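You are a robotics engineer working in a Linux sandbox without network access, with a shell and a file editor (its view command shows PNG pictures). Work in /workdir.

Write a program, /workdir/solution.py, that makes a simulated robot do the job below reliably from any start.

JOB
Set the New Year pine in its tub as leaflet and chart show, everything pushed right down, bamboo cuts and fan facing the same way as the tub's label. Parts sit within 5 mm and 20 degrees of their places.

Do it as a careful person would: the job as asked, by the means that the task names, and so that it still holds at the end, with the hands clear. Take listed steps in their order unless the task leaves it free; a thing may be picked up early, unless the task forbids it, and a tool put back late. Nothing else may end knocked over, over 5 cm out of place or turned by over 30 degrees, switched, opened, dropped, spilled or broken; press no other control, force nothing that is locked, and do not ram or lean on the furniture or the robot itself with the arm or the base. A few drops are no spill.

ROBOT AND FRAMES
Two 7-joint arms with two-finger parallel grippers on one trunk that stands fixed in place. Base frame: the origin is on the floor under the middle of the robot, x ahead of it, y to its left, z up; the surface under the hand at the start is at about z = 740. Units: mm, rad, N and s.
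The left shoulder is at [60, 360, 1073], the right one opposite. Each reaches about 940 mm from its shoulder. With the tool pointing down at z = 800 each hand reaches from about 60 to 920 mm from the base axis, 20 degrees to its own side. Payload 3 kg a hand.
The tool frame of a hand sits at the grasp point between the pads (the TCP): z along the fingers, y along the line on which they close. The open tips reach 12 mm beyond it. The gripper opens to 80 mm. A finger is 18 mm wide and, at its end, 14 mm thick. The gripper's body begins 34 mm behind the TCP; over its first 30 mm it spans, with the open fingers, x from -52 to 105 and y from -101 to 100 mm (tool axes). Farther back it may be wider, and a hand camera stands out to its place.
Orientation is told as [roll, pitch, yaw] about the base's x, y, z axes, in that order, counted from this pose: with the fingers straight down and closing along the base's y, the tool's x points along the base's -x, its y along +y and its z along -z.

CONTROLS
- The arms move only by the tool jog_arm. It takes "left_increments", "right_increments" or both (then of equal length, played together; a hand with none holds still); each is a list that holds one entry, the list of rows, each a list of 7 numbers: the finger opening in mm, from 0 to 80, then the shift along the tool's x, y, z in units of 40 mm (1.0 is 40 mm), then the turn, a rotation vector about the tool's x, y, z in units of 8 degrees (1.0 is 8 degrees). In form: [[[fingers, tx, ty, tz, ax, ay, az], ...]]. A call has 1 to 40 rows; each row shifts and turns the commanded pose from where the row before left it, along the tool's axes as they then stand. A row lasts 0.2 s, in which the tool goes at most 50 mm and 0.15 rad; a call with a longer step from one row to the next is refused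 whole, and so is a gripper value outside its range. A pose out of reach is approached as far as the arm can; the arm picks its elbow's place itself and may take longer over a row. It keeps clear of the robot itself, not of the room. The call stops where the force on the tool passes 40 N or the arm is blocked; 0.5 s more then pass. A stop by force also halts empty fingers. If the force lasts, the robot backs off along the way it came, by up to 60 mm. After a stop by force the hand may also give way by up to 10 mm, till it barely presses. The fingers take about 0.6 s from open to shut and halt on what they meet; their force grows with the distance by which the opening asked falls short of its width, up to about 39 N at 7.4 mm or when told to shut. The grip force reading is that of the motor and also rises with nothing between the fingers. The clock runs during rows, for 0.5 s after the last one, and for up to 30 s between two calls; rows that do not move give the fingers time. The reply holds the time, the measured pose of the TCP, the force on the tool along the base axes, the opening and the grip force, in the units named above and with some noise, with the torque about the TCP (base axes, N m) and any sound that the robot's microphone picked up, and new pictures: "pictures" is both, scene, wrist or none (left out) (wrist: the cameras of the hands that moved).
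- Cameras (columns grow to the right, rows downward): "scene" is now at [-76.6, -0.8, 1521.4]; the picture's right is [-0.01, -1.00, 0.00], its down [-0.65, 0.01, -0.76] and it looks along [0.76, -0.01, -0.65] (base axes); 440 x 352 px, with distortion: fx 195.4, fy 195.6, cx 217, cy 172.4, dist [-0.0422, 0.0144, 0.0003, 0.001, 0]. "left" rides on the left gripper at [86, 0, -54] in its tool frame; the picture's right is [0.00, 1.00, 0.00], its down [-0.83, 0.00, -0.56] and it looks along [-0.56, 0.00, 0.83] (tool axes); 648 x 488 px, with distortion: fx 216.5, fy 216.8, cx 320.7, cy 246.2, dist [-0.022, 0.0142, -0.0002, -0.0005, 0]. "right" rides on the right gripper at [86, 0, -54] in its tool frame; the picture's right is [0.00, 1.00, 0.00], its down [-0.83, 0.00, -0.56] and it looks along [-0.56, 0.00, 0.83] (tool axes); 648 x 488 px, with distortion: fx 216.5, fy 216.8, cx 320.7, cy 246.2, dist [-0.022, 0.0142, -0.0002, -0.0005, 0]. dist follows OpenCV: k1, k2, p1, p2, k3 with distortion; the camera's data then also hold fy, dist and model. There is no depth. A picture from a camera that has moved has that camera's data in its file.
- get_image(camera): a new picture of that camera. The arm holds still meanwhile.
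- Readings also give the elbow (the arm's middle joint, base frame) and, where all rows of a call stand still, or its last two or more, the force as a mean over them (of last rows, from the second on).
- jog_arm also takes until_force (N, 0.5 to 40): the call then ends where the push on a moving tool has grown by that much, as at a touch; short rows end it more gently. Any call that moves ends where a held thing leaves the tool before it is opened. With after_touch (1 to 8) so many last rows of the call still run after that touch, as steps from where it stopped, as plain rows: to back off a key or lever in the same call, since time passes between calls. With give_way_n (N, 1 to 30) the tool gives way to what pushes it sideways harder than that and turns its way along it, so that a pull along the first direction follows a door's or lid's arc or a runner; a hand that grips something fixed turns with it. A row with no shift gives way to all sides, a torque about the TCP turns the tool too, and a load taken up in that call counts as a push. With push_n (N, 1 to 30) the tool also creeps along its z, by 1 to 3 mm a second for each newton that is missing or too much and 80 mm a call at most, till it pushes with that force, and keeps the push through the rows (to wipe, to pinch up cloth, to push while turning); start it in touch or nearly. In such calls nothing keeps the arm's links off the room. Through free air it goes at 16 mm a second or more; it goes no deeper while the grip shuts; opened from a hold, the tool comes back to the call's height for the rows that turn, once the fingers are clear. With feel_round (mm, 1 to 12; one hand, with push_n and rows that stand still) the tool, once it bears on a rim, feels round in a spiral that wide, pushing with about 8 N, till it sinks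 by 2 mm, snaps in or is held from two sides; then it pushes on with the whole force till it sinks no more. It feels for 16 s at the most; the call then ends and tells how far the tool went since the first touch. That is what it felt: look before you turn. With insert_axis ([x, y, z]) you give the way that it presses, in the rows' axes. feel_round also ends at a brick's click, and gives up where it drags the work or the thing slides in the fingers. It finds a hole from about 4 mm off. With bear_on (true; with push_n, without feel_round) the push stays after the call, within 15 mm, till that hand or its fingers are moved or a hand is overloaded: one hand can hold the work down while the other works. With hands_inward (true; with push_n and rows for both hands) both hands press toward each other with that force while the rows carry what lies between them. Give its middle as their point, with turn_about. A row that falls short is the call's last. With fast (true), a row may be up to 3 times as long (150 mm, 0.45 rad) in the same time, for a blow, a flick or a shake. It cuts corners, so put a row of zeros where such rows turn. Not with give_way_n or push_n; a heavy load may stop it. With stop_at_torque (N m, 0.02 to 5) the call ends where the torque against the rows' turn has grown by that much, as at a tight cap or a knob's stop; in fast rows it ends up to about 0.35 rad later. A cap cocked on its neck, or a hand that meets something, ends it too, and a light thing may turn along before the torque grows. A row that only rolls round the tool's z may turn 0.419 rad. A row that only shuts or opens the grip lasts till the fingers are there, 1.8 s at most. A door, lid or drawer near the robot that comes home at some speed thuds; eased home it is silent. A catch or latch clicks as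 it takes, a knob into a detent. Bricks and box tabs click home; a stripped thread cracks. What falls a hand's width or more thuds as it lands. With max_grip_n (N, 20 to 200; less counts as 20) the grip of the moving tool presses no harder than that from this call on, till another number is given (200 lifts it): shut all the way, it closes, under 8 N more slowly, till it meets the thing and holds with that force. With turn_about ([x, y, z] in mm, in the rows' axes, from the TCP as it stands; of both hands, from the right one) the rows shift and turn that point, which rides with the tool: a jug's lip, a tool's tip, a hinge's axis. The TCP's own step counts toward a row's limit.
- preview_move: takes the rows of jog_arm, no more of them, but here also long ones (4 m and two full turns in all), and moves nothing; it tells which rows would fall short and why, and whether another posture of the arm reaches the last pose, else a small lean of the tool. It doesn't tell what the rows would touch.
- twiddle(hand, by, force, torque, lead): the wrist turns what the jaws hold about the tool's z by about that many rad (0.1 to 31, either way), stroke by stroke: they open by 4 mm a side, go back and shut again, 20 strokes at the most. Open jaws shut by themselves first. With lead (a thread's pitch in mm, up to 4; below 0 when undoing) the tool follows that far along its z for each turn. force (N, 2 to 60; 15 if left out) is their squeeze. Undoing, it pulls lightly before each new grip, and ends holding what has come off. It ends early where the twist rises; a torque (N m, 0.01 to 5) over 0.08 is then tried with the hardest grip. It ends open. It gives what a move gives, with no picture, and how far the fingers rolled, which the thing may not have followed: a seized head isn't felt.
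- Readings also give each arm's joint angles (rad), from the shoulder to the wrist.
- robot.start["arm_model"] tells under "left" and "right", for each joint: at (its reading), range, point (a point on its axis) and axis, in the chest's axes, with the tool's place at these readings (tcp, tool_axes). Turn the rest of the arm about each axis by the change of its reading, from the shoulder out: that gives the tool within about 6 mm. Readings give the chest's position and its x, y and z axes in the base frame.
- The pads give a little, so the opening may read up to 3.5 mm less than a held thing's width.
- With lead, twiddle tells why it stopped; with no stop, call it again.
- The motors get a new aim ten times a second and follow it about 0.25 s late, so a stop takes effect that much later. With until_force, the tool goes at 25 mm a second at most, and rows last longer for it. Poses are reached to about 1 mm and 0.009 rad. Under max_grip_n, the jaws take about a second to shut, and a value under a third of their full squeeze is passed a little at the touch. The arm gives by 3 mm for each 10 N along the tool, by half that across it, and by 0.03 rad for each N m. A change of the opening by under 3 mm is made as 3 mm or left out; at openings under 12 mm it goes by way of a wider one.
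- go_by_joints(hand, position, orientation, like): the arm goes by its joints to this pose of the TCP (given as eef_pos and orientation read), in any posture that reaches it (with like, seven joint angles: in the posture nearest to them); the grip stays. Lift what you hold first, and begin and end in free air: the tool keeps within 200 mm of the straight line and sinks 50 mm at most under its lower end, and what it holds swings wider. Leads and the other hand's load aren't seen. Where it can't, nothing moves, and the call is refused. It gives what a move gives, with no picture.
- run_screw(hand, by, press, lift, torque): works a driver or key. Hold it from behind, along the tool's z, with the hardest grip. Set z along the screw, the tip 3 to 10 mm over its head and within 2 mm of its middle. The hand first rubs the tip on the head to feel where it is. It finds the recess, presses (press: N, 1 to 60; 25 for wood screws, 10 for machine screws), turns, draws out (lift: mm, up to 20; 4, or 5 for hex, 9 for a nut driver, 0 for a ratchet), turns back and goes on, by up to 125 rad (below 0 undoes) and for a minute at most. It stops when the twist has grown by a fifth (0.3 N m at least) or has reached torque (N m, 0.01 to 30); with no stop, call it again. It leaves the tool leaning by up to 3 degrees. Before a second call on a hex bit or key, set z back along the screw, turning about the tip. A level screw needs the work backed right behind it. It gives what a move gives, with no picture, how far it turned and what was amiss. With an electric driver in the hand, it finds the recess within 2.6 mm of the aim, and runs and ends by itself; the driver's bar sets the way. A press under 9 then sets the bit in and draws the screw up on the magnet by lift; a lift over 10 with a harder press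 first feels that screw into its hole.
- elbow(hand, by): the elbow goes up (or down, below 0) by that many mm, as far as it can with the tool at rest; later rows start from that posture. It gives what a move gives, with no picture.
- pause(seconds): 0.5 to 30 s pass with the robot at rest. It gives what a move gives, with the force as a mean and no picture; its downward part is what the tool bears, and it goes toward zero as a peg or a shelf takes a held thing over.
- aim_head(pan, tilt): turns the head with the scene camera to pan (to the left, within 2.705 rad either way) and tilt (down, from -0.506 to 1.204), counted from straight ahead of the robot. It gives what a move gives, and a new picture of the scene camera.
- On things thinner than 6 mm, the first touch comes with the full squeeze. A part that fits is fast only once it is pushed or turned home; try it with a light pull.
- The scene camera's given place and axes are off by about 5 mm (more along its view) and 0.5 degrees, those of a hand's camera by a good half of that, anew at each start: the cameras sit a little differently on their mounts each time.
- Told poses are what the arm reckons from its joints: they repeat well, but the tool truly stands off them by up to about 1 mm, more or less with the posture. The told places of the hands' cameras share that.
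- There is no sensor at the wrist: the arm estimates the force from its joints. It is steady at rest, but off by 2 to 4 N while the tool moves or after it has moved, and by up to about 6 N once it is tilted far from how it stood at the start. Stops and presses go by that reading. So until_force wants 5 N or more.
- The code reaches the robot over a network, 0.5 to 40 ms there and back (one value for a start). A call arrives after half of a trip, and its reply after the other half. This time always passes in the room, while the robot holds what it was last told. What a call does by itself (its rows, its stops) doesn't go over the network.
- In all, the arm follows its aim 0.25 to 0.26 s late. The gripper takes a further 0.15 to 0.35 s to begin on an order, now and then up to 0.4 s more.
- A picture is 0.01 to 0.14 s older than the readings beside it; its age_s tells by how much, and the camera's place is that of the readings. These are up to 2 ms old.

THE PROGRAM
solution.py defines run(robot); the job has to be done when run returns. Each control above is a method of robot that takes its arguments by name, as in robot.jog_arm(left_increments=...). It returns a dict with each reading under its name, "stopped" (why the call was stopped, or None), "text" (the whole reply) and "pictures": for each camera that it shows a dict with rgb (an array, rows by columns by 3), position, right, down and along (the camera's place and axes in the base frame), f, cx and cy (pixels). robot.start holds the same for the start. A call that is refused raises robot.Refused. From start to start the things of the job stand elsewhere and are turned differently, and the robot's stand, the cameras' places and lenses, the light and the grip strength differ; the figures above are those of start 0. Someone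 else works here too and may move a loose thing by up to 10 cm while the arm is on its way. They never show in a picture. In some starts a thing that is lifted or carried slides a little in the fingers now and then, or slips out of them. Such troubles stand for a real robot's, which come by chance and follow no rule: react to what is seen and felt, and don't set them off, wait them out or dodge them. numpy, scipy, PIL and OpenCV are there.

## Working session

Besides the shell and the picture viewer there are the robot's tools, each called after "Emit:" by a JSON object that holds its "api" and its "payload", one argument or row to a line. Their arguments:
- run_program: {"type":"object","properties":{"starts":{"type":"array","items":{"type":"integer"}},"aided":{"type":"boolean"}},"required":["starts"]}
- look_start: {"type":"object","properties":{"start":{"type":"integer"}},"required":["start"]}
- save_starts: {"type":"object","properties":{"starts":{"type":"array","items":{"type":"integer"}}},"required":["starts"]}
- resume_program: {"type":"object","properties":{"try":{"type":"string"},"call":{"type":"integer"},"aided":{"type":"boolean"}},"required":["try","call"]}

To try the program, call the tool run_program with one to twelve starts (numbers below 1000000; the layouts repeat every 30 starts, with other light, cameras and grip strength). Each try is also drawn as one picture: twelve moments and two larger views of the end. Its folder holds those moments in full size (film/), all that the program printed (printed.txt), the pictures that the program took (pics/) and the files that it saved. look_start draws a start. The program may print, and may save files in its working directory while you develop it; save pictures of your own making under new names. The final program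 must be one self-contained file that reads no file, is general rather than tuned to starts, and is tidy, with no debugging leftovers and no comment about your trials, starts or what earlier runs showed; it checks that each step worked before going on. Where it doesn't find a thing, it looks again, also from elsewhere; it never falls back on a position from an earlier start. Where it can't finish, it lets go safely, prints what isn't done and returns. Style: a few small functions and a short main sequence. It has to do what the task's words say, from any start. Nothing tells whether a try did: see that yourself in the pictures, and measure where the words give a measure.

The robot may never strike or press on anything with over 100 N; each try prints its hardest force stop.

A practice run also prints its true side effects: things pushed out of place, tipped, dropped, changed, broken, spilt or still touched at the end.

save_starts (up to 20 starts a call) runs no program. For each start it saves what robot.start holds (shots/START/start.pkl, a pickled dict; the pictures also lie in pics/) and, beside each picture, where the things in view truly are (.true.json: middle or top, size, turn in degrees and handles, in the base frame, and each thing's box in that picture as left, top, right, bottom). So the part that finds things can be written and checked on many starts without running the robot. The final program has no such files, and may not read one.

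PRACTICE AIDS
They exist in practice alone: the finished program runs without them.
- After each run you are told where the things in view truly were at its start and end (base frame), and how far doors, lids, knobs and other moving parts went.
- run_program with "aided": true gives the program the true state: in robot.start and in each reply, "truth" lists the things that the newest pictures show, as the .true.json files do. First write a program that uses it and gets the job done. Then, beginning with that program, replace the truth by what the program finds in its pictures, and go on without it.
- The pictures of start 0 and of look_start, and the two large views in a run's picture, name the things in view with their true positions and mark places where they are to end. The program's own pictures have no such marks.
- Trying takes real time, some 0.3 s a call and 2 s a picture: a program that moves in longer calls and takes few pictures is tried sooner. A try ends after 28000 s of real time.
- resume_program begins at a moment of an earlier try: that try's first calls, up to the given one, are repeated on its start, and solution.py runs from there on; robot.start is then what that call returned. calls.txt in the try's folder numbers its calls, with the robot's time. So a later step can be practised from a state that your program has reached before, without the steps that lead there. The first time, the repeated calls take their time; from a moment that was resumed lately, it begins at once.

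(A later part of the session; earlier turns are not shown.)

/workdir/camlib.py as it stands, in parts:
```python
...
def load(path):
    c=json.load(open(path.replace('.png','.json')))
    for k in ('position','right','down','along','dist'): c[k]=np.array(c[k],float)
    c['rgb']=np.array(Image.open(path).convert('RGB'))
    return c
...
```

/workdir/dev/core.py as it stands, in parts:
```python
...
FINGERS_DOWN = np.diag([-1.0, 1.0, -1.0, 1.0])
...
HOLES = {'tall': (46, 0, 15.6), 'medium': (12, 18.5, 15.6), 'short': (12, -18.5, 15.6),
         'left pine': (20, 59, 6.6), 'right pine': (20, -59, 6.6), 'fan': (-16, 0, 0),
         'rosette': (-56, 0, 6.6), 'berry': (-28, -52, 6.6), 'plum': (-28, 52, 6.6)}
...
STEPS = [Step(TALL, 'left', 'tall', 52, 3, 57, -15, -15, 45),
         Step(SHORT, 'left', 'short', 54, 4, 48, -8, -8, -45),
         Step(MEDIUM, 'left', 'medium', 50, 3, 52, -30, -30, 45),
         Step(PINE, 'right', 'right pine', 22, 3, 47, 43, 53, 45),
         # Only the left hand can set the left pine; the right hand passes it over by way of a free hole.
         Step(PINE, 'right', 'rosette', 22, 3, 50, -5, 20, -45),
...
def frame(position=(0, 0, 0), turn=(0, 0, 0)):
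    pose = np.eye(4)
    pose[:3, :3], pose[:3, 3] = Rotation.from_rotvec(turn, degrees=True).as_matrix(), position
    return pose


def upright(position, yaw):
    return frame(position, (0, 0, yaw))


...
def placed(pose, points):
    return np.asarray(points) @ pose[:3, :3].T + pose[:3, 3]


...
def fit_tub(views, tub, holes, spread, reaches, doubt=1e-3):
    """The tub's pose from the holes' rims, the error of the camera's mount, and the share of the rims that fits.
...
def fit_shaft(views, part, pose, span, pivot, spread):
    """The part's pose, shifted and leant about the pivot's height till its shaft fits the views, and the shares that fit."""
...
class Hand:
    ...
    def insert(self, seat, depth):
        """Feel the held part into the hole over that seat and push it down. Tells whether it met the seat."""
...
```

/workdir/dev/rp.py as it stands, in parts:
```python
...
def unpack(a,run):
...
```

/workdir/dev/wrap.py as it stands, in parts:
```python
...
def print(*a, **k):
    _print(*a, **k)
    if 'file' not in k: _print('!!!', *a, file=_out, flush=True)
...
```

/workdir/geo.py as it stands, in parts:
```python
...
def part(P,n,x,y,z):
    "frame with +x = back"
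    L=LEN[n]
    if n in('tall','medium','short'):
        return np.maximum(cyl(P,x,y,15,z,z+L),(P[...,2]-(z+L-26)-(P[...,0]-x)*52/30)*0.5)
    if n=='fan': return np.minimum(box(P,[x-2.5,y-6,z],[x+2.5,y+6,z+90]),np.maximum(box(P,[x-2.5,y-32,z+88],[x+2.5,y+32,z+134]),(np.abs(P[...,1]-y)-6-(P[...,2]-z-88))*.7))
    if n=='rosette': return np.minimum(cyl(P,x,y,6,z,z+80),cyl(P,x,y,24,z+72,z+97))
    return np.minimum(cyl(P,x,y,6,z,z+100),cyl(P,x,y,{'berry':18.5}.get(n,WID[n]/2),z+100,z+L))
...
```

```bash
cd /workdir && cat dev/wrap.py | head -120; grep -n "" runs/038_start218/dev.txt | tail -30 | cut -c1-200
```

```text
# ======================= dev wrapper
import pickle, time, traceback
np.set_printoptions(suppress=True, precision=2, linewidth=220)
_LOG, _EV, _S = [], [], dict(n=0, pics=0, step=None, truth={})
_out = open('dev.txt', 'w')
def _p(*a): print(*a, file=_out, flush=True)
class _Proxy:
    def __init__(s, robot): s._r, s.start, s.Refused = robot, robot.start, robot.Refused; s._note('start', {}, robot.start)
    def _note(s, name, kw, r):
        T = r.get('truth') or []
        for t in T: _S['truth'][t['name']] = t
        _S['pines'] = [t for t in T if t['name'] == 'pine sprig'] or _S.get('pines')
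        _LOG.append(dict(n=_S['n'], call=name, step=_S['step'], truth=T, **{k: v for k, v in r.items() if k.startswith(('left_', 'right_', 'clock', 'stopped'))}))
        side = 'left' if 'left_increments' in kw else 'right'
        if r.get('stopped') and 'as much as was asked' not in r['stopped']: _p('   ', _S['n'], 'STOP', r['stopped'][:90], r.get(side + '_wrist_force'))
        for l in r.get('text', '').split('\n'):
            if 'sound' in l.lower() or 'heard' in l.lower() or 'thud' in l.lower(): _p('   ', _S['n'], 'SOUND', l)
    def __getattr__(s, name):
        def call(**kw):
            _S['n'] += 1
            try: r = getattr(s._r, name)(**kw)
            except s.Refused as e: _p('   ', _S['n'], 'REFUSED', name, e); raise
            _S['pics'] += len(r.get('pictures') or {})
            if name != 'preview_move': s._note(name, kw, r)
            else:
                _S.pop('way', None)
                if 'every row' not in r['text']: _p('   ', _S['n'], 'PREVIEW', r['text'][:200])
            return r
        return call
_init = View.__init__
def _vinit(self, picture, pose): _init(self, picture, pose); self.n = _S['pics']
View.__init__ = _vinit
def _pack(a):
    if isinstance(a, View): return dict(view=a.n, pose=a.pose, focal=a.focal, centre=a.centre, dist=a.dist)
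    if isinstance(a, (Part, Step)): return dict(kind=type(a).__name__, name=a.name if isinstance(a, Part) else _S['step'])
    if isinstance(a, dict): return dict(kind='dict', items={k: _pack(v) for k, v in a.items()})
    if isinstance(a, (list, tuple)): return [_pack(b) for b in a]
    if isinstance(a, np.ndarray) and a.size > 1000: return None
    return a
def _true(part, near):
    if not _S['truth']: return None
    L = _S['pines'] if part is PINE else [_S['truth'].get(part.name)]
    return min(L, key=lambda t: norm(t['centre'] - near)) if L and L[0] else None
def _yaw(p): return np.degrees(np.arctan2(p[1, 0], p[0, 0]))
def _cmp(part, pose):
    c = placed(pose, (0, 0, part.length / 2)); t = _true(part, c)
    s = f'foot {pose[:3,3]} lean {np.degrees(pose[:2,2])} yaw {_yaw(pose):.1f}'
    return s + (f" | mid-true {c-t['centre']} tilt {t['tilt']} yaw {t['yaw']+90}" if t else '')
def _tub(p):
    t = _S['truth'].get('straw tub')
    return np.r_[p[:3, 3], _yaw(p)] - (np.r_[t['centre'][:2], 840, t['yaw'] + 90] if t else 0)
def _spy(name, show, owner=None):
    f = getattr(owner, name) if owner else globals()[name]
    def g(*a, **k):
        t0 = time.process_time(); r = f(*a, **k)
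        if not owner and name != 'resemblance': _EV.append(dict(f=name, n=_S['n'], step=_S['step'], args=_pack(a), kw=k, result=_pack(r), truth=dict(_S['truth']), pines=_S.get('pines')))
        s = show(r, *a)
        if s is not None: _p('   ', _S['n'], name, s, f'({time.process_time()-t0:.1f}s)' if time.process_time() - t0 > 1.5 and not owner else '')
        return r
    setattr(owner, name, g) if owner else globals().__setitem__(name, g)
_spy('spot_tub', lambda r, *a: _tub(r))
_spy('fit_tub', lambda r, *a: f'{_tub(r[0])} {r[2]} ' + (f'{r[1][:3,3]}' if len(a[0]) > 1 else f'{len(a[2])} holes'))
_spy('spot_part', lambda r, *a: r[1]); _spy('pull_out', lambda r, *a: f'slide {r}', Hand)
_spy('resemblance', lambda r, *a: f'{r.max():.2f}' if len(r) > 2000 else _S.update(res=r.max())); _spy('presence', lambda r, *a: f'{r:.2f}', Job)
_spy('fit_shaft', lambda r, *a: f'{_cmp(a[1], r[0])} {r[1]}')
_spy('fit_leaf', lambda r, *a: f'{_yaw(r):.1f}'); _spy('fit_cut', lambda r, *a: np.array(r).round(2)); _spy('check', lambda r, *a: f'{r:.2f}', Job)
_spy('spot_fallen', lambda r, *a: _cmp(a[1], r) + f' score {_S["res"]:.2f}'); _spy('fit_ends', lambda r, *a: _cmp(a[1], r))
_spy('posts', lambda r, *a: r.round().tolist(), Job); _spy('hold', lambda r, h, *a: f'at {h.pose[:3,3]} gap {h.gap} on part {inv(h.held)[:3,3]}', Hand)
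_spy('lay_down', lambda r, h, *a: f'{h.pose[:3,3]}', Hand)
def _held(r, job, step, *a):
    hand = job.hands[step.side]; nominal = upright((0, 0, step.part.length - step.below), step.pick) @ tool_at((-step.back, 0, 0), 0, step.dip)
    d = upright((0, 0, 0), -step.pick) @ nominal @ hand.held
    return f'foot off {d[:3,3]} lean {np.degrees(d[:2,2])} gap {hand.gap}'
_spy('pick', _held, Job); _spy('measure', _held, Job); _spy('refind_tub', lambda r, *a: 'REFIND', Job)
_steps, _jog = Hand.steps, Hand.jog
def _hsteps(self, way, pace):
    _S['way'] = way; return _steps(self, way, pace)
Hand.steps = _hsteps
def _hjog(self, steps, **k):
    way = _S.pop('way', None)
    r = _jog(self, steps, **k)
    if way and not r['stopped'] and 'until_force' not in k and norm((self.pose - way[-1])[:3, 3]) > 3: _p('   ', _S['n'], 'SHORT', self.side, (self.pose - way[-1])[:3, 3], way[-1][:3, 3], r[self.side + '_joint angles'])
    if _S.get('ins'):
        d = inv(_S['ins'][0]) @ self.pose @ self.held
        _p('   ', _S['n'], 'touch' if r['stopped'] else 'free', d[:3, 3], np.degrees(d[:2, 2]), _LOG[-1][self.side + '_wrist_force'])
    return r
Hand.jog = _hjog
_insert = Hand.insert
def _jinsert(self, *a):
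    _S['ins'] = a
    try: return _insert(self, *a)
    finally: _S['ins'] = None
Hand.insert = _jinsert
_carry = Job.carry_out
def _jcarry(self, step):
    _S['step'] = STEPS.index(step); _p('=====', _S['step'], step.part.name, step.side, _LOG[-1].get('clock'))
    r = _carry(self, step); t = _S['truth'].get('straw tub')
    if t:
        seat = placed(upright((*t['centre'][:2], 790), t['yaw'] + 90), (*HOLES[step.hole][:2], step.part.length / 2)); q = _true(step.part, seat)
        _p('    END', q['centre'] - seat, 'tilt', q['tilt'], 'yaw', q['yaw'] - t['yaw'], q['foot_top_z'], 'tub', t['centre'][:2], t['yaw'] + 90)
    return r
Job.carry_out = _jcarry
_print = print
def print(*a, **k):
    _print(*a, **k)
    if 'file' not in k: _print('!!!', *a, file=_out, flush=True)
_run = run
def run(robot):
    try: _run(_Proxy(robot))
    except Exception: print(traceback.format_exc()[-900:])
    finally: pickle.dump((_LOG, _EV), open('log.pkl', 'wb'))
246:    603 hold at [ 652.31 -561.64  757.72] gap 33.8 on part [ -1.99   0.24 141.78] 
247:    611 fit_shaft foot [ 543.22 -151.16  768.93] lean [12.59  0.71] yaw -16.1 | mid-true [1.12 1.84 0.43] tilt 12 yaw 204.0 [1.   0.74] 
248:    611 fit_shaft foot [ 543.32 -151.17  768.48] lean [12.5   0.72] yaw -16.1 | mid-true [1.1  1.86 0.01] tilt 12 yaw 204.0 [1.   0.71] 
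249:    611 fit_shaft foot [ 538.11 -151.22  744.76] lean [12.73  0.34] yaw -16.1 | mid-true [ -3.78   1.25 -23.77] tilt 12 yaw 204.0 [0.37 0.33] 
250:    612 measure foot off [-0.67 -0.06 -2.41] lean [0.  0.2] gap 33.8 
251:    614 presence 0.66 
252:    616 fit_tub [-0.13  0.51  0.65  0.25] [0.6] 3 holes 
253:    616 fit_tub [-0.11  0.56  0.65  0.25] [1.] 1 holes 
254:    617 free [-0.3   1.11 70.67] [-0.03 -0.42] [-0.1, -0.5, -0.2]
255:    618 free [ 0.97 -1.21 57.05] [0.12 0.33] [0.3, -1.2, -1.2]
256:    619 free [ 0.28 -0.08 57.07] [-0.33  0.02] [0.1, 0.9, -0.5]
257:    620 free [-0.25  0.2  35.96] [0.08 0.23] [-0.2, -0.8, 0.1]
258:    621 touch [-0.21  0.2  -0.24] [0.03 0.22] [0.1, -0.3, 1.1]
259:    629 presence 0.51 
260:    631 check 0.51 
261:    END [-1.2  -0.64 -0.5 ] tilt 0 yaw 229.0 [790.0, 953.0] tub [736.0, -19.0] -33.0
262:===== 9 plum blossom sprig right 948.6
263:    637 resemblance 0.45 
264:    637 spot_part [ 771.   -280.    748.65] 
265:    643 fit_shaft foot [ 769.05 -280.02  748.65] lean [0.17 0.04] yaw -0.0 | mid-true [-0.67  0.03  1.15] tilt 0 yaw 0.0 [1. 1.] 
266:    647 hold at [ 767.51 -279.44  909.12] gap 34.0 on part [ -2.03   0.48 160.46] 
267:    649 pull_out slide 0 
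268:    649 pick foot off [-0.17 -0.96  0.54] lean [0.05 0.11] gap 34.0 
269:    650 SOUND heard: thud
270:    DROP at [ 669.71 -215.04 1094.62]
271:!!! The plum blossom sprig needs another try: practice drop.
272:    662 presence 0.29 
273:    664 check 0.29 
274:    END [  28.16 -316.86  -41.5 ] tilt 2 yaw 33.0 [747.0, 932.0] tub [736.0, -19.0] -33.0
275:!!! The New Year pine is set up.
```

```bash
cd /workdir && grep -n -B12 -A3 "did not close" runs/038_start214/dev.txt | cut -c1-200 | head -90
```

```text
215-    475 fit_shaft foot [703.42  25.39 789.93] lean [-0.    0.04] yaw 10.5 | mid-true [-84.59  48.47   0.43] tilt 0 yaw 20.0 [0.03 0.03] 
216-    483 resemblance 0.34 
217-    483 spot_part [630.   220.   747.93] 
218-    491 resemblance 0.46 
219-    491 spot_part [ 627.   -319.    747.93] 
220-    491 resemblance 0.57 
221-    491 spot_part [ 630.   -220.    747.93] 
222-    491 resemblance 0.45 
223-    491 spot_part [ 768.   -280.    747.93] 
224-    491 posts [[758.0, 30.0, 840.0, 90.0], [803.0, 38.0, 1090.0, 15.0], [773.0, 14.0, 995.0, 15.0], [766.0, 50.0, 1040.0, 15.0], [788.0, -24.0, 995.0, 20.0], [703.0, 20.0, 995.0, 20.0], [630.0, 19
225-    503 resemblance 0.46 
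226-    503 spot_fallen foot [468.6  149.73 759.26] lean [57.29 -0.28] yaw -0.3 | mid-true [9.1  1.23 0.11] tilt 90 yaw -2.0 score 0.57 (2.7s)
227:!!! The pine sprig needs another try: the fingers did not close on it.
228-    535 presence 0.03 
229-    537 check 0.03 
230-    547 resemblance 0.65 
--
309-!!! The purple rosette needs another try: practice drop.
310-    730 presence 0.00 
311-    732 check 0.00 
312-    738 resemblance 0.06 
313-    738 spot_part [ 798.   -277.    747.93] 
314-    755 resemblance 0.58 
315-    755 spot_part [ 630.   -220.    747.93] 
316-    755 resemblance 0.43 
317-    755 spot_part [ 771.   -280.    747.93] 
318-    755 posts [[756.0, 32.0, 840.0, 90.0], [802.0, 40.0, 1090.0, 15.0], [772.0, 16.0, 995.0, 15.0], [765.0, 52.0, 1040.0, 15.0], [787.0, -23.0, 995.0, 20.0], [766.0, 93.0, 995.0, 20.0], [741.0, 29
319-    767 resemblance 0.25 
320-    767 spot_fallen foot [561.53 -82.3  745.93] lean [14.97 54.09] yaw 74.5 | mid-true [ 0.2  -2.51 -0.32] tilt 76 yaw 62.0 score 0.31 (2.2s)
321:!!! The purple rosette needs another try: the fingers did not close on it.
322-    783 presence 0.00 
323-    785 check 0.00 
324-    791 resemblance 0.11 
325-    791 spot_part [552.   -37.   747.93] 
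326-    797 resemblance 0.07 
327-    797 spot_part [ 804.   -286.    747.93] 
328-    814 resemblance 0.58 
329-    814 spot_part [ 630.   -220.    747.93] 
330-    814 resemblance 0.44 
331-    814 spot_part [ 768.   -280.    747.93] 
332-    814 posts [[756.0, 32.0, 840.0, 90.0], [802.0, 40.0, 1090.0, 15.0], [772.0, 16.0, 995.0, 15.0], [765.0, 52.0, 1040.0, 15.0], [787.0, -23.0, 995.0, 20.0], [766.0, 93.0, 995.0, 20.0], [741.0, 29
333-    826 resemblance 0.25 
334-    826 spot_fallen foot [560.88 -83.92 746.06] lean [16.51 54.27] yaw 73.1 | mid-true [-0.15 -2.98 -2.12] tilt 77 yaw 61.0 score 0.30 (2.5s)
335:!!! The purple rosette needs another try: the fingers did not close on it.
336-    GAVE UP [([576.0, -36.0, 755.0], 77, -30.0)]
337-===== 8 red berry sprig right 1339.0
338-    843 resemblance 0.54 
```

```bash
cd /workdir && cat > dev/g1.py <<'E'
import pickle,sys,numpy as np
L,E=pickle.load(open(sys.argv[1]+'/log.pkl','rb')); a,b=int(sys.argv[2]),int(sys.argv[3]); side=sys.argv[4]; name=sys.argv[5]
for l in L:
    if a<=l['n']<=b:
        t=[(t['centre'],t['tilt'],t['yaw']) for t in l['truth'] if name in t['name']]
        print(l['n'],l['call'],l.get(side+'_eef_pos'),np.degrees(l.get(side+'_orientation',[0,0,0])).round(),l.get(side+'_finger_gap'),l.get(side+'_grasp_force'),l.get(side+'_wrist_force'),(l.get('stopped') or '')[:30],t)
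E
python dev/g1.py runs/038_start214 503 512 left pine; python dev/g1.py runs/038_start214 767 776 right rosette;  python dev/g1.py runs/038_start215 587 596 left pine; cat dev/rp.py; cat dev/x12.py
```

```text
503 get_image None [0. 0. 0.] None None None  [([788.0, -23.0, 892.0], 0, -70.0), ([562.0, 148.0, 760.0], 90, -92.0)]
504 jog_arm [562.9, 149.6, 1132.3] [ 0.  0. -0.] 28.1 0.0 [0.2, 2.4, -2.1]  [([788.0, -23.0, 892.0], 0, -70.0), ([562.0, 148.0, 760.0], 90, -92.0)]
505 jog_arm [565.8, 149.2, 875.8] [ 0. -0. -0.] 28.1 0.0 [-1.6, 0.5, -1.2]  [([788.0, -23.0, 892.0], 0, -70.0), ([562.0, 148.0, 760.0], 90, -92.0)]
506 jog_arm [565.4, 149.2, 785.3] [ 0.  0. -1.] 28.4 0.9 [-0.8, 2.6, -0.3] stopped in row 25 (left hand): [([788.0, -23.0, 892.0], 0, -70.0), ([562.0, 149.0, 760.0], 90, -91.0)]
507 jog_arm [564.2, 149.6, 1119.9] [-0. -0. -1.] 28.1 0.1 [-0.3, 1.4, -1.1]  [([788.0, -23.0, 892.0], 0, -70.0), ([562.0, 166.0, 760.0], 90, -91.0)]
508 jog_arm [546.0, 148.9, 1119.8] [-0. -0.  0.] 28.1 0.1 [-0.8, 1.7, -1.0]  [([788.0, -23.0, 892.0], 0, -70.0), ([562.0, 166.0, 760.0], 90, -91.0)]
509 jog_arm [545.1, 150.3, 875.8] [ 0.  0. -0.] 28.1 0.0 [-0.2, 0.9, -1.1]  [([788.0, -23.0, 892.0], 0, -70.0), ([562.0, 166.0, 760.0], 90, -91.0)]
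510 jog_arm [547.8, 150.7, 777.3] [ 0. -0. -0.] 28.1 0.1 [0.6, 0.3, -0.7] stopped in row 26 (left hand): [([788.0, -23.0, 892.0], 0, -70.0), ([568.0, 166.0, 758.0], 84, -90.0)]
511 jog_arm [546.8, 149.3, 1120.4] [ 0.  0. -0.] 28.1 0.1 [-0.9, 2.6, -1.3]  [([788.0, -23.0, 892.0], 0, -70.0), ([570.0, 166.0, 760.0], 90, -92.0)]
512 jog_arm [529.2, 149.7, 1120.4] [ 0.  0. -0.] 28.1 0.1 [-1.0, 1.1, -0.6]  [([788.0, -23.0, 892.0], 0, -70.0), ([570.0, 166.0, 760.0], 90, -92.0)]
767 get_image None [0. 0. 0.] None None None  [([574.0, -34.0, 756.0], 76, -28.0)]
768 jog_arm [572.7, -31.6, 1129.5] [ 0.  0. 75.] 64.0 0.1 [-0.6, -0.4, -0.8]  [([574.0, -34.0, 756.0], 76, -28.0)]
769 jog_arm [576.2, -31.4, 874.9] [ 0. -0. 75.] 64.0 0.1 [-0.7, 1.1, -0.4]  [([574.0, -34.0, 756.0], 76, -28.0)]
770 jog_arm [576.6, -32.1, 753.5] [ 0.  0. 74.] 64.0 0.0 [-0.7, 1.3, 1.0]  [([574.0, -34.0, 756.0], 76, -28.0)]
771 jog_arm [576.7, -32.1, 753.6] [ 0.  0. 74.] 11.1 22.0 [-0.7, 1.4, 0.7]  [([575.0, -35.0, 756.0], 76, -29.0)]
772 jog_arm [576.7, -32.1, 753.5] [ 0.  0. 74.] 71.8 0.0 [-0.7, 1.4, 0.7]  [([575.0, -35.0, 755.0], 77, -29.0)]
773 jog_arm [575.5, -32.1, 813.8] [ 0.  0. 74.] 71.8 0.0 [-1.0, 0.3, 0.7]  [([575.0, -35.0, 755.0], 77, -29.0)]
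774 jog_arm [557.8, -98.5, 1059.6] [ 0.  0. 74.] 71.8 0.0 [-2.5, 0.7, -0.6]  [([575.0, -35.0, 755.0], 77, -29.0)]
775 jog_arm [472.0, -328.6, 1120.9] [ 0.  0. 74.] 71.8 0.0 [-2.3, 0.2, 0.6]  [([575.0, -35.0, 755.0], 77, -29.0)]
776 go_by_joints [470.6, -329.9, 1169.6] [ -0. -35.  15.] 71.8 0.1 [-1.0, 1.8, 0.2]  [([575.0, -35.0, 755.0], 77, -29.0)]
587 get_image None [0. 0. 0.] None None None  [([749.0, -15.0, 893.0], 3, -46.0), ([554.0, 130.0, 760.0], 90, 78.0)]
588 jog_arm [566.7, 126.7, 1127.1] [  0.  -0. -12.] 28.1 0.0 [0.8, 0.0, 1.1]  [([749.0, -15.0, 893.0], 3, -46.0), ([554.0, 130.0, 760.0], 90, 78.0)]
589 jog_arm [563.8, 126.6, 875.9] [ -0.  -0. -12.] 28.1 0.0 [0.2, 0.4, 0.7]  [([749.0, -15.0, 893.0], 3, -46.0), ([554.0, 130.0, 760.0], 90, 78.0), ([994.0, 225.0, 873.0], 0, -98.0)]
590 jog_arm [564.5, 127.0, 787.0] [ -0.   0. -12.] 28.1 0.1 [0.2, 0.3, 0.9] stopped in row 25 (left hand): [([749.0, -15.0, 893.0], 3, -46.0), ([554.0, 129.0, 759.0], 90, 78.0), ([994.0, 225.0, 873.0], 0, -98.0)]
591 jog_arm [563.7, 126.9, 1121.1] [  0.  -0. -12.] 28.1 0.1 [1.1, 0.1, -0.3]  [([749.0, -15.0, 893.0], 3, -46.0), ([554.0, 129.0, 759.0], 90, 78.0)]
592 jog_arm [547.5, 131.2, 1120.4] [  0.  -0. -12.] 28.1 0.1 [0.7, 0.5, 0.2]  [([749.0, -15.0, 893.0], 3, -46.0), ([554.0, 129.0, 759.0], 90, 78.0)]
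593 jog_arm [545.4, 130.9, 873.7] [  0.   0. -12.] 28.1 0.0 [-0.9, 0.9, 0.1]  [([749.0, -15.0, 893.0], 3, -46.0), ([554.0, 129.0, 759.0], 90, 78.0)]
594 jog_arm [547.5, 130.9, 753.9] [  0.   0. -12.] 28.1 0.0 [0.5, 0.8, 1.0]  [([749.0, -15.0, 893.0], 3, -46.0), ([558.0, 128.0, 759.0], 90, 84.0)]
595 jog_arm [547.5, 131.0, 753.9] [  0.   0. -12.] 24.1 20.6 [0.4, 1.3, 0.9]  [([749.0, -15.0, 893.0], 3, -46.0), ([558.0, 128.0, 759.0], 90, 83.0)]
596 jog_arm [547.5, 131.0, 753.9] [  0.   0. -12.] 64.1 0.0 [0.6, 0.8, 0.9]  [([749.0, -15.0, 893.0], 3, -46.0), ([558.0, 128.0, 759.0], 90, 83.0)]
import json,sys,glob,pickle,time; sys.path.insert(0,'/workdir/dev')
from core import *
import core
from PIL import Image
np.set_printoptions(suppress=True,precision=2,linewidth=220)
PARTS={s.part.name:s.part for s in STEPS}
def unpack(a,run):
    if isinstance(a,dict) and 'view' in a:
        F=sorted(glob.glob(f"{run}/pics/*.png"),key=lambda f:int(f.split('/')[-1].split('_')[0]))[2:]
        if '013_' in run:
            k=min(range(1,len(F)),key=lambda k:norm(json.load(open(F[k][:-3]+'json'))['position']-a['pose'][:3,3])+abs(k-a['view']*len(F)/275)); f=F[k]
        else: f=F[a['view']]
        v=View(dict(rgb=np.array(Image.open(f).convert('RGB')),f=a['focal'][0],fy=a['focal'][1],cx=a['centre'][0],cy=a['centre'][1],dist=a['dist']),a['pose']); v.file=f; return v
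    if isinstance(a,dict) and a.get('kind')=='dict': return {k:unpack(v,run) for k,v in a['items'].items()}
    if isinstance(a,dict) and 'kind' in a: return PARTS[a['name']] if a['kind']=='Part' else STEPS[a['name']]
    if isinstance(a,list): return [unpack(b,run) for b in a]
    return a
def events(run,f,step=None):
    return [e for e in pickle.load(open(run+'/log.pkl','rb'))[1] if e['f']==f and (step is None or e['step'] in step)]
def yaw(p): return np.degrees(np.arctan2(p[1,0],p[0,0]))
def true(e,part,near):
    L=e['pines'] if part.name=='pine sprig' else [e['truth'][part.name]]
    return min(L,key=lambda t:norm(t['centre']-near))
def crop(w,a,S,size,pts=()):
    c=a-np.array(size)/2; M=np.array([[S,0,-c[0]*S],[0,S,-c[1]*S]]); im=cv2.warpAffine(w.rgb,M,(size[0]*S,size[1]*S),flags=cv2.INTER_CUBIC).clip(0,255).astype(np.uint8)
    for P,col in pts:
        for p in P: cv2.circle(im,tuple(((p-c)*S).round().astype(int)),1,col,-1)
    return np.ascontiguousarray(im[::-1,::-1])

# ---- practice only: also check each hole while it is still empty
_plant12 = Job.plant
def _plant(self, step, attempt):
    if not attempt:
        self.hands[step.side].park(step.posture); _p('    EMPTY'); self.check(step)
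    return _plant12(self, step, attempt)
Job.plant = _plant
```

```bash
cd /workdir && cat > dev/g2.py <<'E'
import sys,re; sys.path.insert(0,'/workdir/dev')
from rp import *
from multiprocessing import Pool
def told(l,side):
    return frame(l[side+'_eef_pos'],Rotation.from_euler('xyz',l[side+'_orientation']).as_rotvec(degrees=True))@FINGERS_DOWN
def cases(run):
    L,E=pickle.load(open(run+'/log.pkl','rb')); L={l['n']:l for l in L}
    pics={}; k=0
    for n in sorted(L):
        if L[n]['call']=='get_image': k+=1; pics[n]=k
    cal=[e for e in E if e['f']=='fit_tub' and e['step'] is None][-2:]
    bias={'left':np.zeros(3),'right':(cal[0]['result'][0]-cal[1]['result'][0])[:3,3]}
    M={}; V={}
    for e in E:
        if e['f']=='fit_tub' and e['step'] is not None:
            side=STEPS[e['step']].side; v=e['args'][0][0]; n=[n for n in pics if pics[n]==v['view']][0]
            M[side]=inv(frame(bias[side])@told(L[n-1],side))@v['pose']; V[side]=v
    out=[]
    for line in open(run+'/dev.txt'):
        m=re.match(r'\s+(\d+) check ([\d.-]+)',line)
        if not m: continue
        n=int(m[1]); st=L[n]['step']; step=STEPS[st]; ns=[k for k in pics if k<=n][-2:]
        views=[dict(V[step.side],view=pics[k],pose=frame(bias[step.side])@told(L[k-1],step.side)@M[step.side]) for k in ns]
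        tubs=[e for e in E if e['f']=='fit_tub' and e['n']<=n and (e['step'] is not None or e is cal[0])]
        tub=tubs[-1]['result'][0]
        seat=placed(tub,(*HOLES[step.hole][:2],step.part.length/2-50))
        T=[t for k in range(ns[0]-1,n+1) if k in L for t in L[k]['truth'] if t['name']==step.part.name]
        filled=any(norm(t['centre']-seat)<8 for t in T)
        out.append((run,n,st,float(m[2]),filled,views,tub))
    return out
if __name__=='__main__':
    C=[c for r in sorted(glob.glob('runs/03[678]_*')) for c in cases(r)]
    pickle.dump(C,open('dev/checks.pkl','wb'))
    for st in range(10):
        print(st,STEPS[st].part.name,'empty',sorted(c[3] for c in C if c[2]==st and not c[4]),'filled',sorted(c[3] for c in C if c[2]==st and c[4]))
E
python dev/g2.py
```

```text
0 tall bamboo empty [0.05, 0.06, 0.07, 0.08, 0.09, 0.1, 0.11, 0.11, 0.12, 0.12, 0.13, 0.14, 0.15] filled [0.61, 0.67, 0.68, 0.68, 0.7, 0.73, 0.73, 0.74, 0.75, 0.75, 0.75, 0.76, 0.76, 0.78]
1 short bamboo empty [0.03, 0.04, 0.04, 0.04, 0.05, 0.05, 0.05, 0.07, 0.08, 0.08, 0.09, 0.11, 0.11, 0.14, 0.18, 0.23] filled [0.64, 0.65, 0.66, 0.68, 0.69, 0.7, 0.7, 0.73, 0.73, 0.75, 0.76, 0.76, 0.77]
2 medium bamboo empty [0.06, 0.06, 0.07, 0.08, 0.08, 0.09, 0.09, 0.09, 0.09, 0.1, 0.1, 0.11, 0.11, 0.14] filled [0.62, 0.64, 0.67, 0.67, 0.68, 0.69, 0.7, 0.71, 0.73, 0.74, 0.78, 0.79, 0.84]
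3 pine sprig empty [0.03, 0.04, 0.04, 0.05, 0.05, 0.06, 0.08, 0.09, 0.11] filled [0.7, 0.71, 0.73, 0.73, 0.74, 0.75, 0.75, 0.76, 0.76, 0.78, 0.78, 0.79, 0.8, 0.81]
4 pine sprig empty [0.01, 0.02, 0.02, 0.03, 0.04, 0.04, 0.06, 0.06, 0.07, 0.07, 0.1, 0.1, 0.16] filled [0.67, 0.72, 0.75, 0.76, 0.77, 0.77, 0.79, 0.79, 0.79, 0.8, 0.81, 0.82]
5 pine sprig empty [0.0, 0.0, 0.01, 0.01, 0.01, 0.01, 0.01, 0.02, 0.02, 0.03, 0.03, 0.03, 0.03, 0.06] filled [0.7, 0.72, 0.73, 0.74, 0.74, 0.75, 0.76, 0.77, 0.79, 0.8, 0.82, 0.83]
6 gold fan empty [0.01, 0.01, 0.01, 0.01, 0.01, 0.01, 0.02, 0.02, 0.03] filled [0.7, 0.76, 0.84, 0.85, 0.87, 0.87, 0.89, 0.89, 0.89, 0.96, 0.96, 0.96, 0.97, 0.97]
7 purple rosette empty [0.0, 0.0, 0.0, 0.0, 0.0, 0.0, 0.0, 0.0, 0.0, 0.0, 0.0, 0.0, 0.0, 0.0, 0.0, 0.0] filled [0.29, 0.32, 0.33, 0.35, 0.36, 0.38, 0.39, 0.39, 0.4, 0.41, 0.42]
8 red berry sprig empty [0.0, 0.0, 0.0, 0.0, 0.0, 0.0, 0.0, 0.0, 0.0, 0.0, 0.0] filled [0.26, 0.33, 0.33, 0.34, 0.34, 0.4, 0.45, 0.46, 0.48, 0.49, 0.5, 0.51, 0.51, 0.54]
9 plum blossom sprig empty [0.1, 0.11, 0.13, 0.13, 0.14, 0.15, 0.16, 0.19, 0.2, 0.24, 0.24, 0.29] filled [0.34, 0.36, 0.36, 0.36, 0.39, 0.4, 0.41, 0.42, 0.43, 0.43, 0.44, 0.44, 0.46]
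```

```bash
cd /workdir && cat > dev/g3.py <<'E'
import sys,re; sys.path.insert(0,'/workdir/dev')
from rp import *
from multiprocessing import Pool
C=pickle.load(open('dev/checks.pkl','rb'))
def f(i):
    run,n,st,sc,filled,views,tub=C[i]; step=STEPS[st]; part=step.part
    views=unpack(views,run); seat=tub@upright((*HOLES[step.hole][:2],-50),0)
    rim=fit_tub(views,tub,[step.hole],(2,2,0.01,0.01),(4,2.5,2))[2]
    sh=fit_shaft(views,part,seat,(56,min(part.shaft,110)),50,(2,2,0.01,1,1))[1]
    return st,filled,sc,rim,sh
if __name__=='__main__':
    R=Pool(8).map(f,range(len(C)))
    for st in range(10):
        for fl in (0,1):
            X=[r for r in R if r[0]==st and r[1]==fl]
            print(st,'filled' if fl else 'empty ','rim max',np.sort([r[3].max() for r in X]).round(2))
            print('         shaft',np.sort([r[4].mean() for r in X]).round(2))
E
python dev/g3.py
```

```text
0 empty  rim max [1. 1. 1. 1. 1. 1. 1. 1. 1. 1. 1. 1. 1.]
         shaft [0.14 0.15 0.15 0.16 0.16 0.16 0.17 0.17 0.17 0.18 0.2  0.2  0.2 ]
0 filled rim max [0.5  0.54 0.54 0.54 0.58 0.58 0.58 0.58 0.58 0.58 0.62 0.62 0.62 0.71]
         shaft [0.45 0.48 0.53 0.53 0.54 0.56 0.58 0.58 0.59 0.62 0.62 0.63 0.67 0.89]
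1 empty  rim max [1. 1. 1. 1. 1. 1. 1. 1. 1. 1. 1. 1. 1. 1. 1. 1.]
         shaft [0.03 0.03 0.04 0.05 0.05 0.06 0.06 0.06 0.08 0.08 0.09 0.09 0.1  0.11 0.12 0.12]
1 filled rim max [0.46 0.5  0.5  0.54 0.54 0.58 0.58 0.62 0.62 0.62 0.67 0.71 0.79]
         shaft [0.28 0.35 0.4  0.45 0.49 0.76 0.76 0.77 0.77 0.8  0.93 0.94 0.94]
2 empty  rim max [1. 1. 1. 1. 1. 1. 1. 1. 1. 1. 1. 1. 1. 1.]
         shaft [0.04 0.05 0.13 0.13 0.16 0.16 0.17 0.17 0.18 0.19 0.19 0.19 0.19 0.27]
2 filled rim max [0.5  0.5  0.54 0.54 0.54 0.62 0.62 0.62 0.62 0.62 0.62 0.67 0.67]
         shaft [0.2  0.24 0.26 0.27 0.38 0.38 0.38 0.39 0.42 0.42 0.44 0.57 0.6 ]
3 empty  rim max [1. 1. 1. 1. 1. 1. 1. 1. 1.]
         shaft [0.01 0.01 0.03 0.04 0.05 0.05 0.07 0.12 0.12]
3 filled rim max [0.69 0.69 0.69 0.69 0.69 0.69 0.75 0.75 0.75 0.81 0.81 0.81 0.81 0.88]
         shaft [0.28 0.31 0.42 0.46 0.5  0.57 0.61 0.66 0.76 0.78 0.82 0.91 0.96 0.97]
4 empty  rim max [1. 1. 1. 1. 1. 1. 1. 1. 1. 1. 1. 1. 1.]
         shaft [0.   0.   0.01 0.01 0.03 0.03 0.03 0.04 0.04 0.09 0.09 0.11 0.12]
4 filled rim max [0.69 0.75 0.75 0.75 0.75 0.75 0.75 0.75 0.75 0.81 0.81 0.88]
         shaft [0.78 0.84 0.84 0.88 0.92 0.97 0.99 0.99 1.   1.   1.   1.  ]
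5 empty  rim max [1. 1. 1. 1. 1. 1. 1. 1. 1. 1. 1. 1. 1. 1.]
         shaft [0.   0.   0.   0.   0.   0.01 0.03 0.03 0.03 0.05 0.08 0.08 0.09 0.11]
5 filled rim max [0.62 0.69 0.75 0.75 0.75 0.75 0.75 0.75 0.75 0.81 0.81 0.94]
         shaft [0.24 0.36 0.55 0.57 0.64 0.65 0.66 0.68 0.7  0.74 0.81 0.89]
6 empty  rim max [1. 1. 1. 1. 1. 1. 1. 1. 1.]
         shaft [0.44 0.44 0.47 0.48 0.51 0.53 0.58 0.7  0.83]
6 filled rim max [0.69 0.75 0.75 0.75 0.75 0.75 0.75 0.75 0.75 0.81 0.81 0.81 0.81 0.88]
         shaft [0.13 0.17 0.27 0.36 0.44 0.45 0.59 0.6  0.66 0.71 0.76 0.77 0.79 0.91]
7 empty  rim max [1. 1. 1. 1. 1. 1. 1. 1. 1. 1. 1. 1. 1. 1. 1. 1.]
         shaft [0.   0.   0.   0.   0.   0.   0.   0.   0.   0.   0.   0.   0.   0.04 0.08 0.08]
7 filled rim max [0.56 0.56 0.56 0.56 0.62 0.62 0.69 0.69 0.69 0.69 0.75]
         shaft [0.58 0.58 0.58 0.62 0.73 0.77 0.77 0.77 0.88 0.88 0.92]
8 empty  rim max [1. 1. 1. 1. 1. 1. 1. 1. 1. 1. 1.]
         shaft [0.03 0.03 0.04 0.04 0.05 0.05 0.05 0.07 0.12 0.14 0.19]
8 filled rim max [0.62 0.69 0.75 0.75 0.75 0.75 0.75 0.81 0.81 0.81 0.81 0.81 0.88 0.94]
         shaft [0.54 0.59 0.61 0.65 0.66 0.66 0.66 0.68 0.68 0.69 0.69 0.73 0.74 0.77]
9 empty  rim max [1. 1. 1. 1. 1. 1. 1. 1. 1. 1. 1. 1.]
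         shaft [0.   0.   0.   0.   0.01 0.01 0.03 0.03 0.04 0.04 0.09 0.14]
9 filled rim max [0.69 0.75 0.75 0.75 0.75 0.75 0.75 0.81 0.81 0.81 0.81 0.81 0.88]
         shaft [0.73 0.74 0.77 0.84 0.88 0.88 0.88 0.93 0.96 0.99 0.99 1.   1.  ]
```

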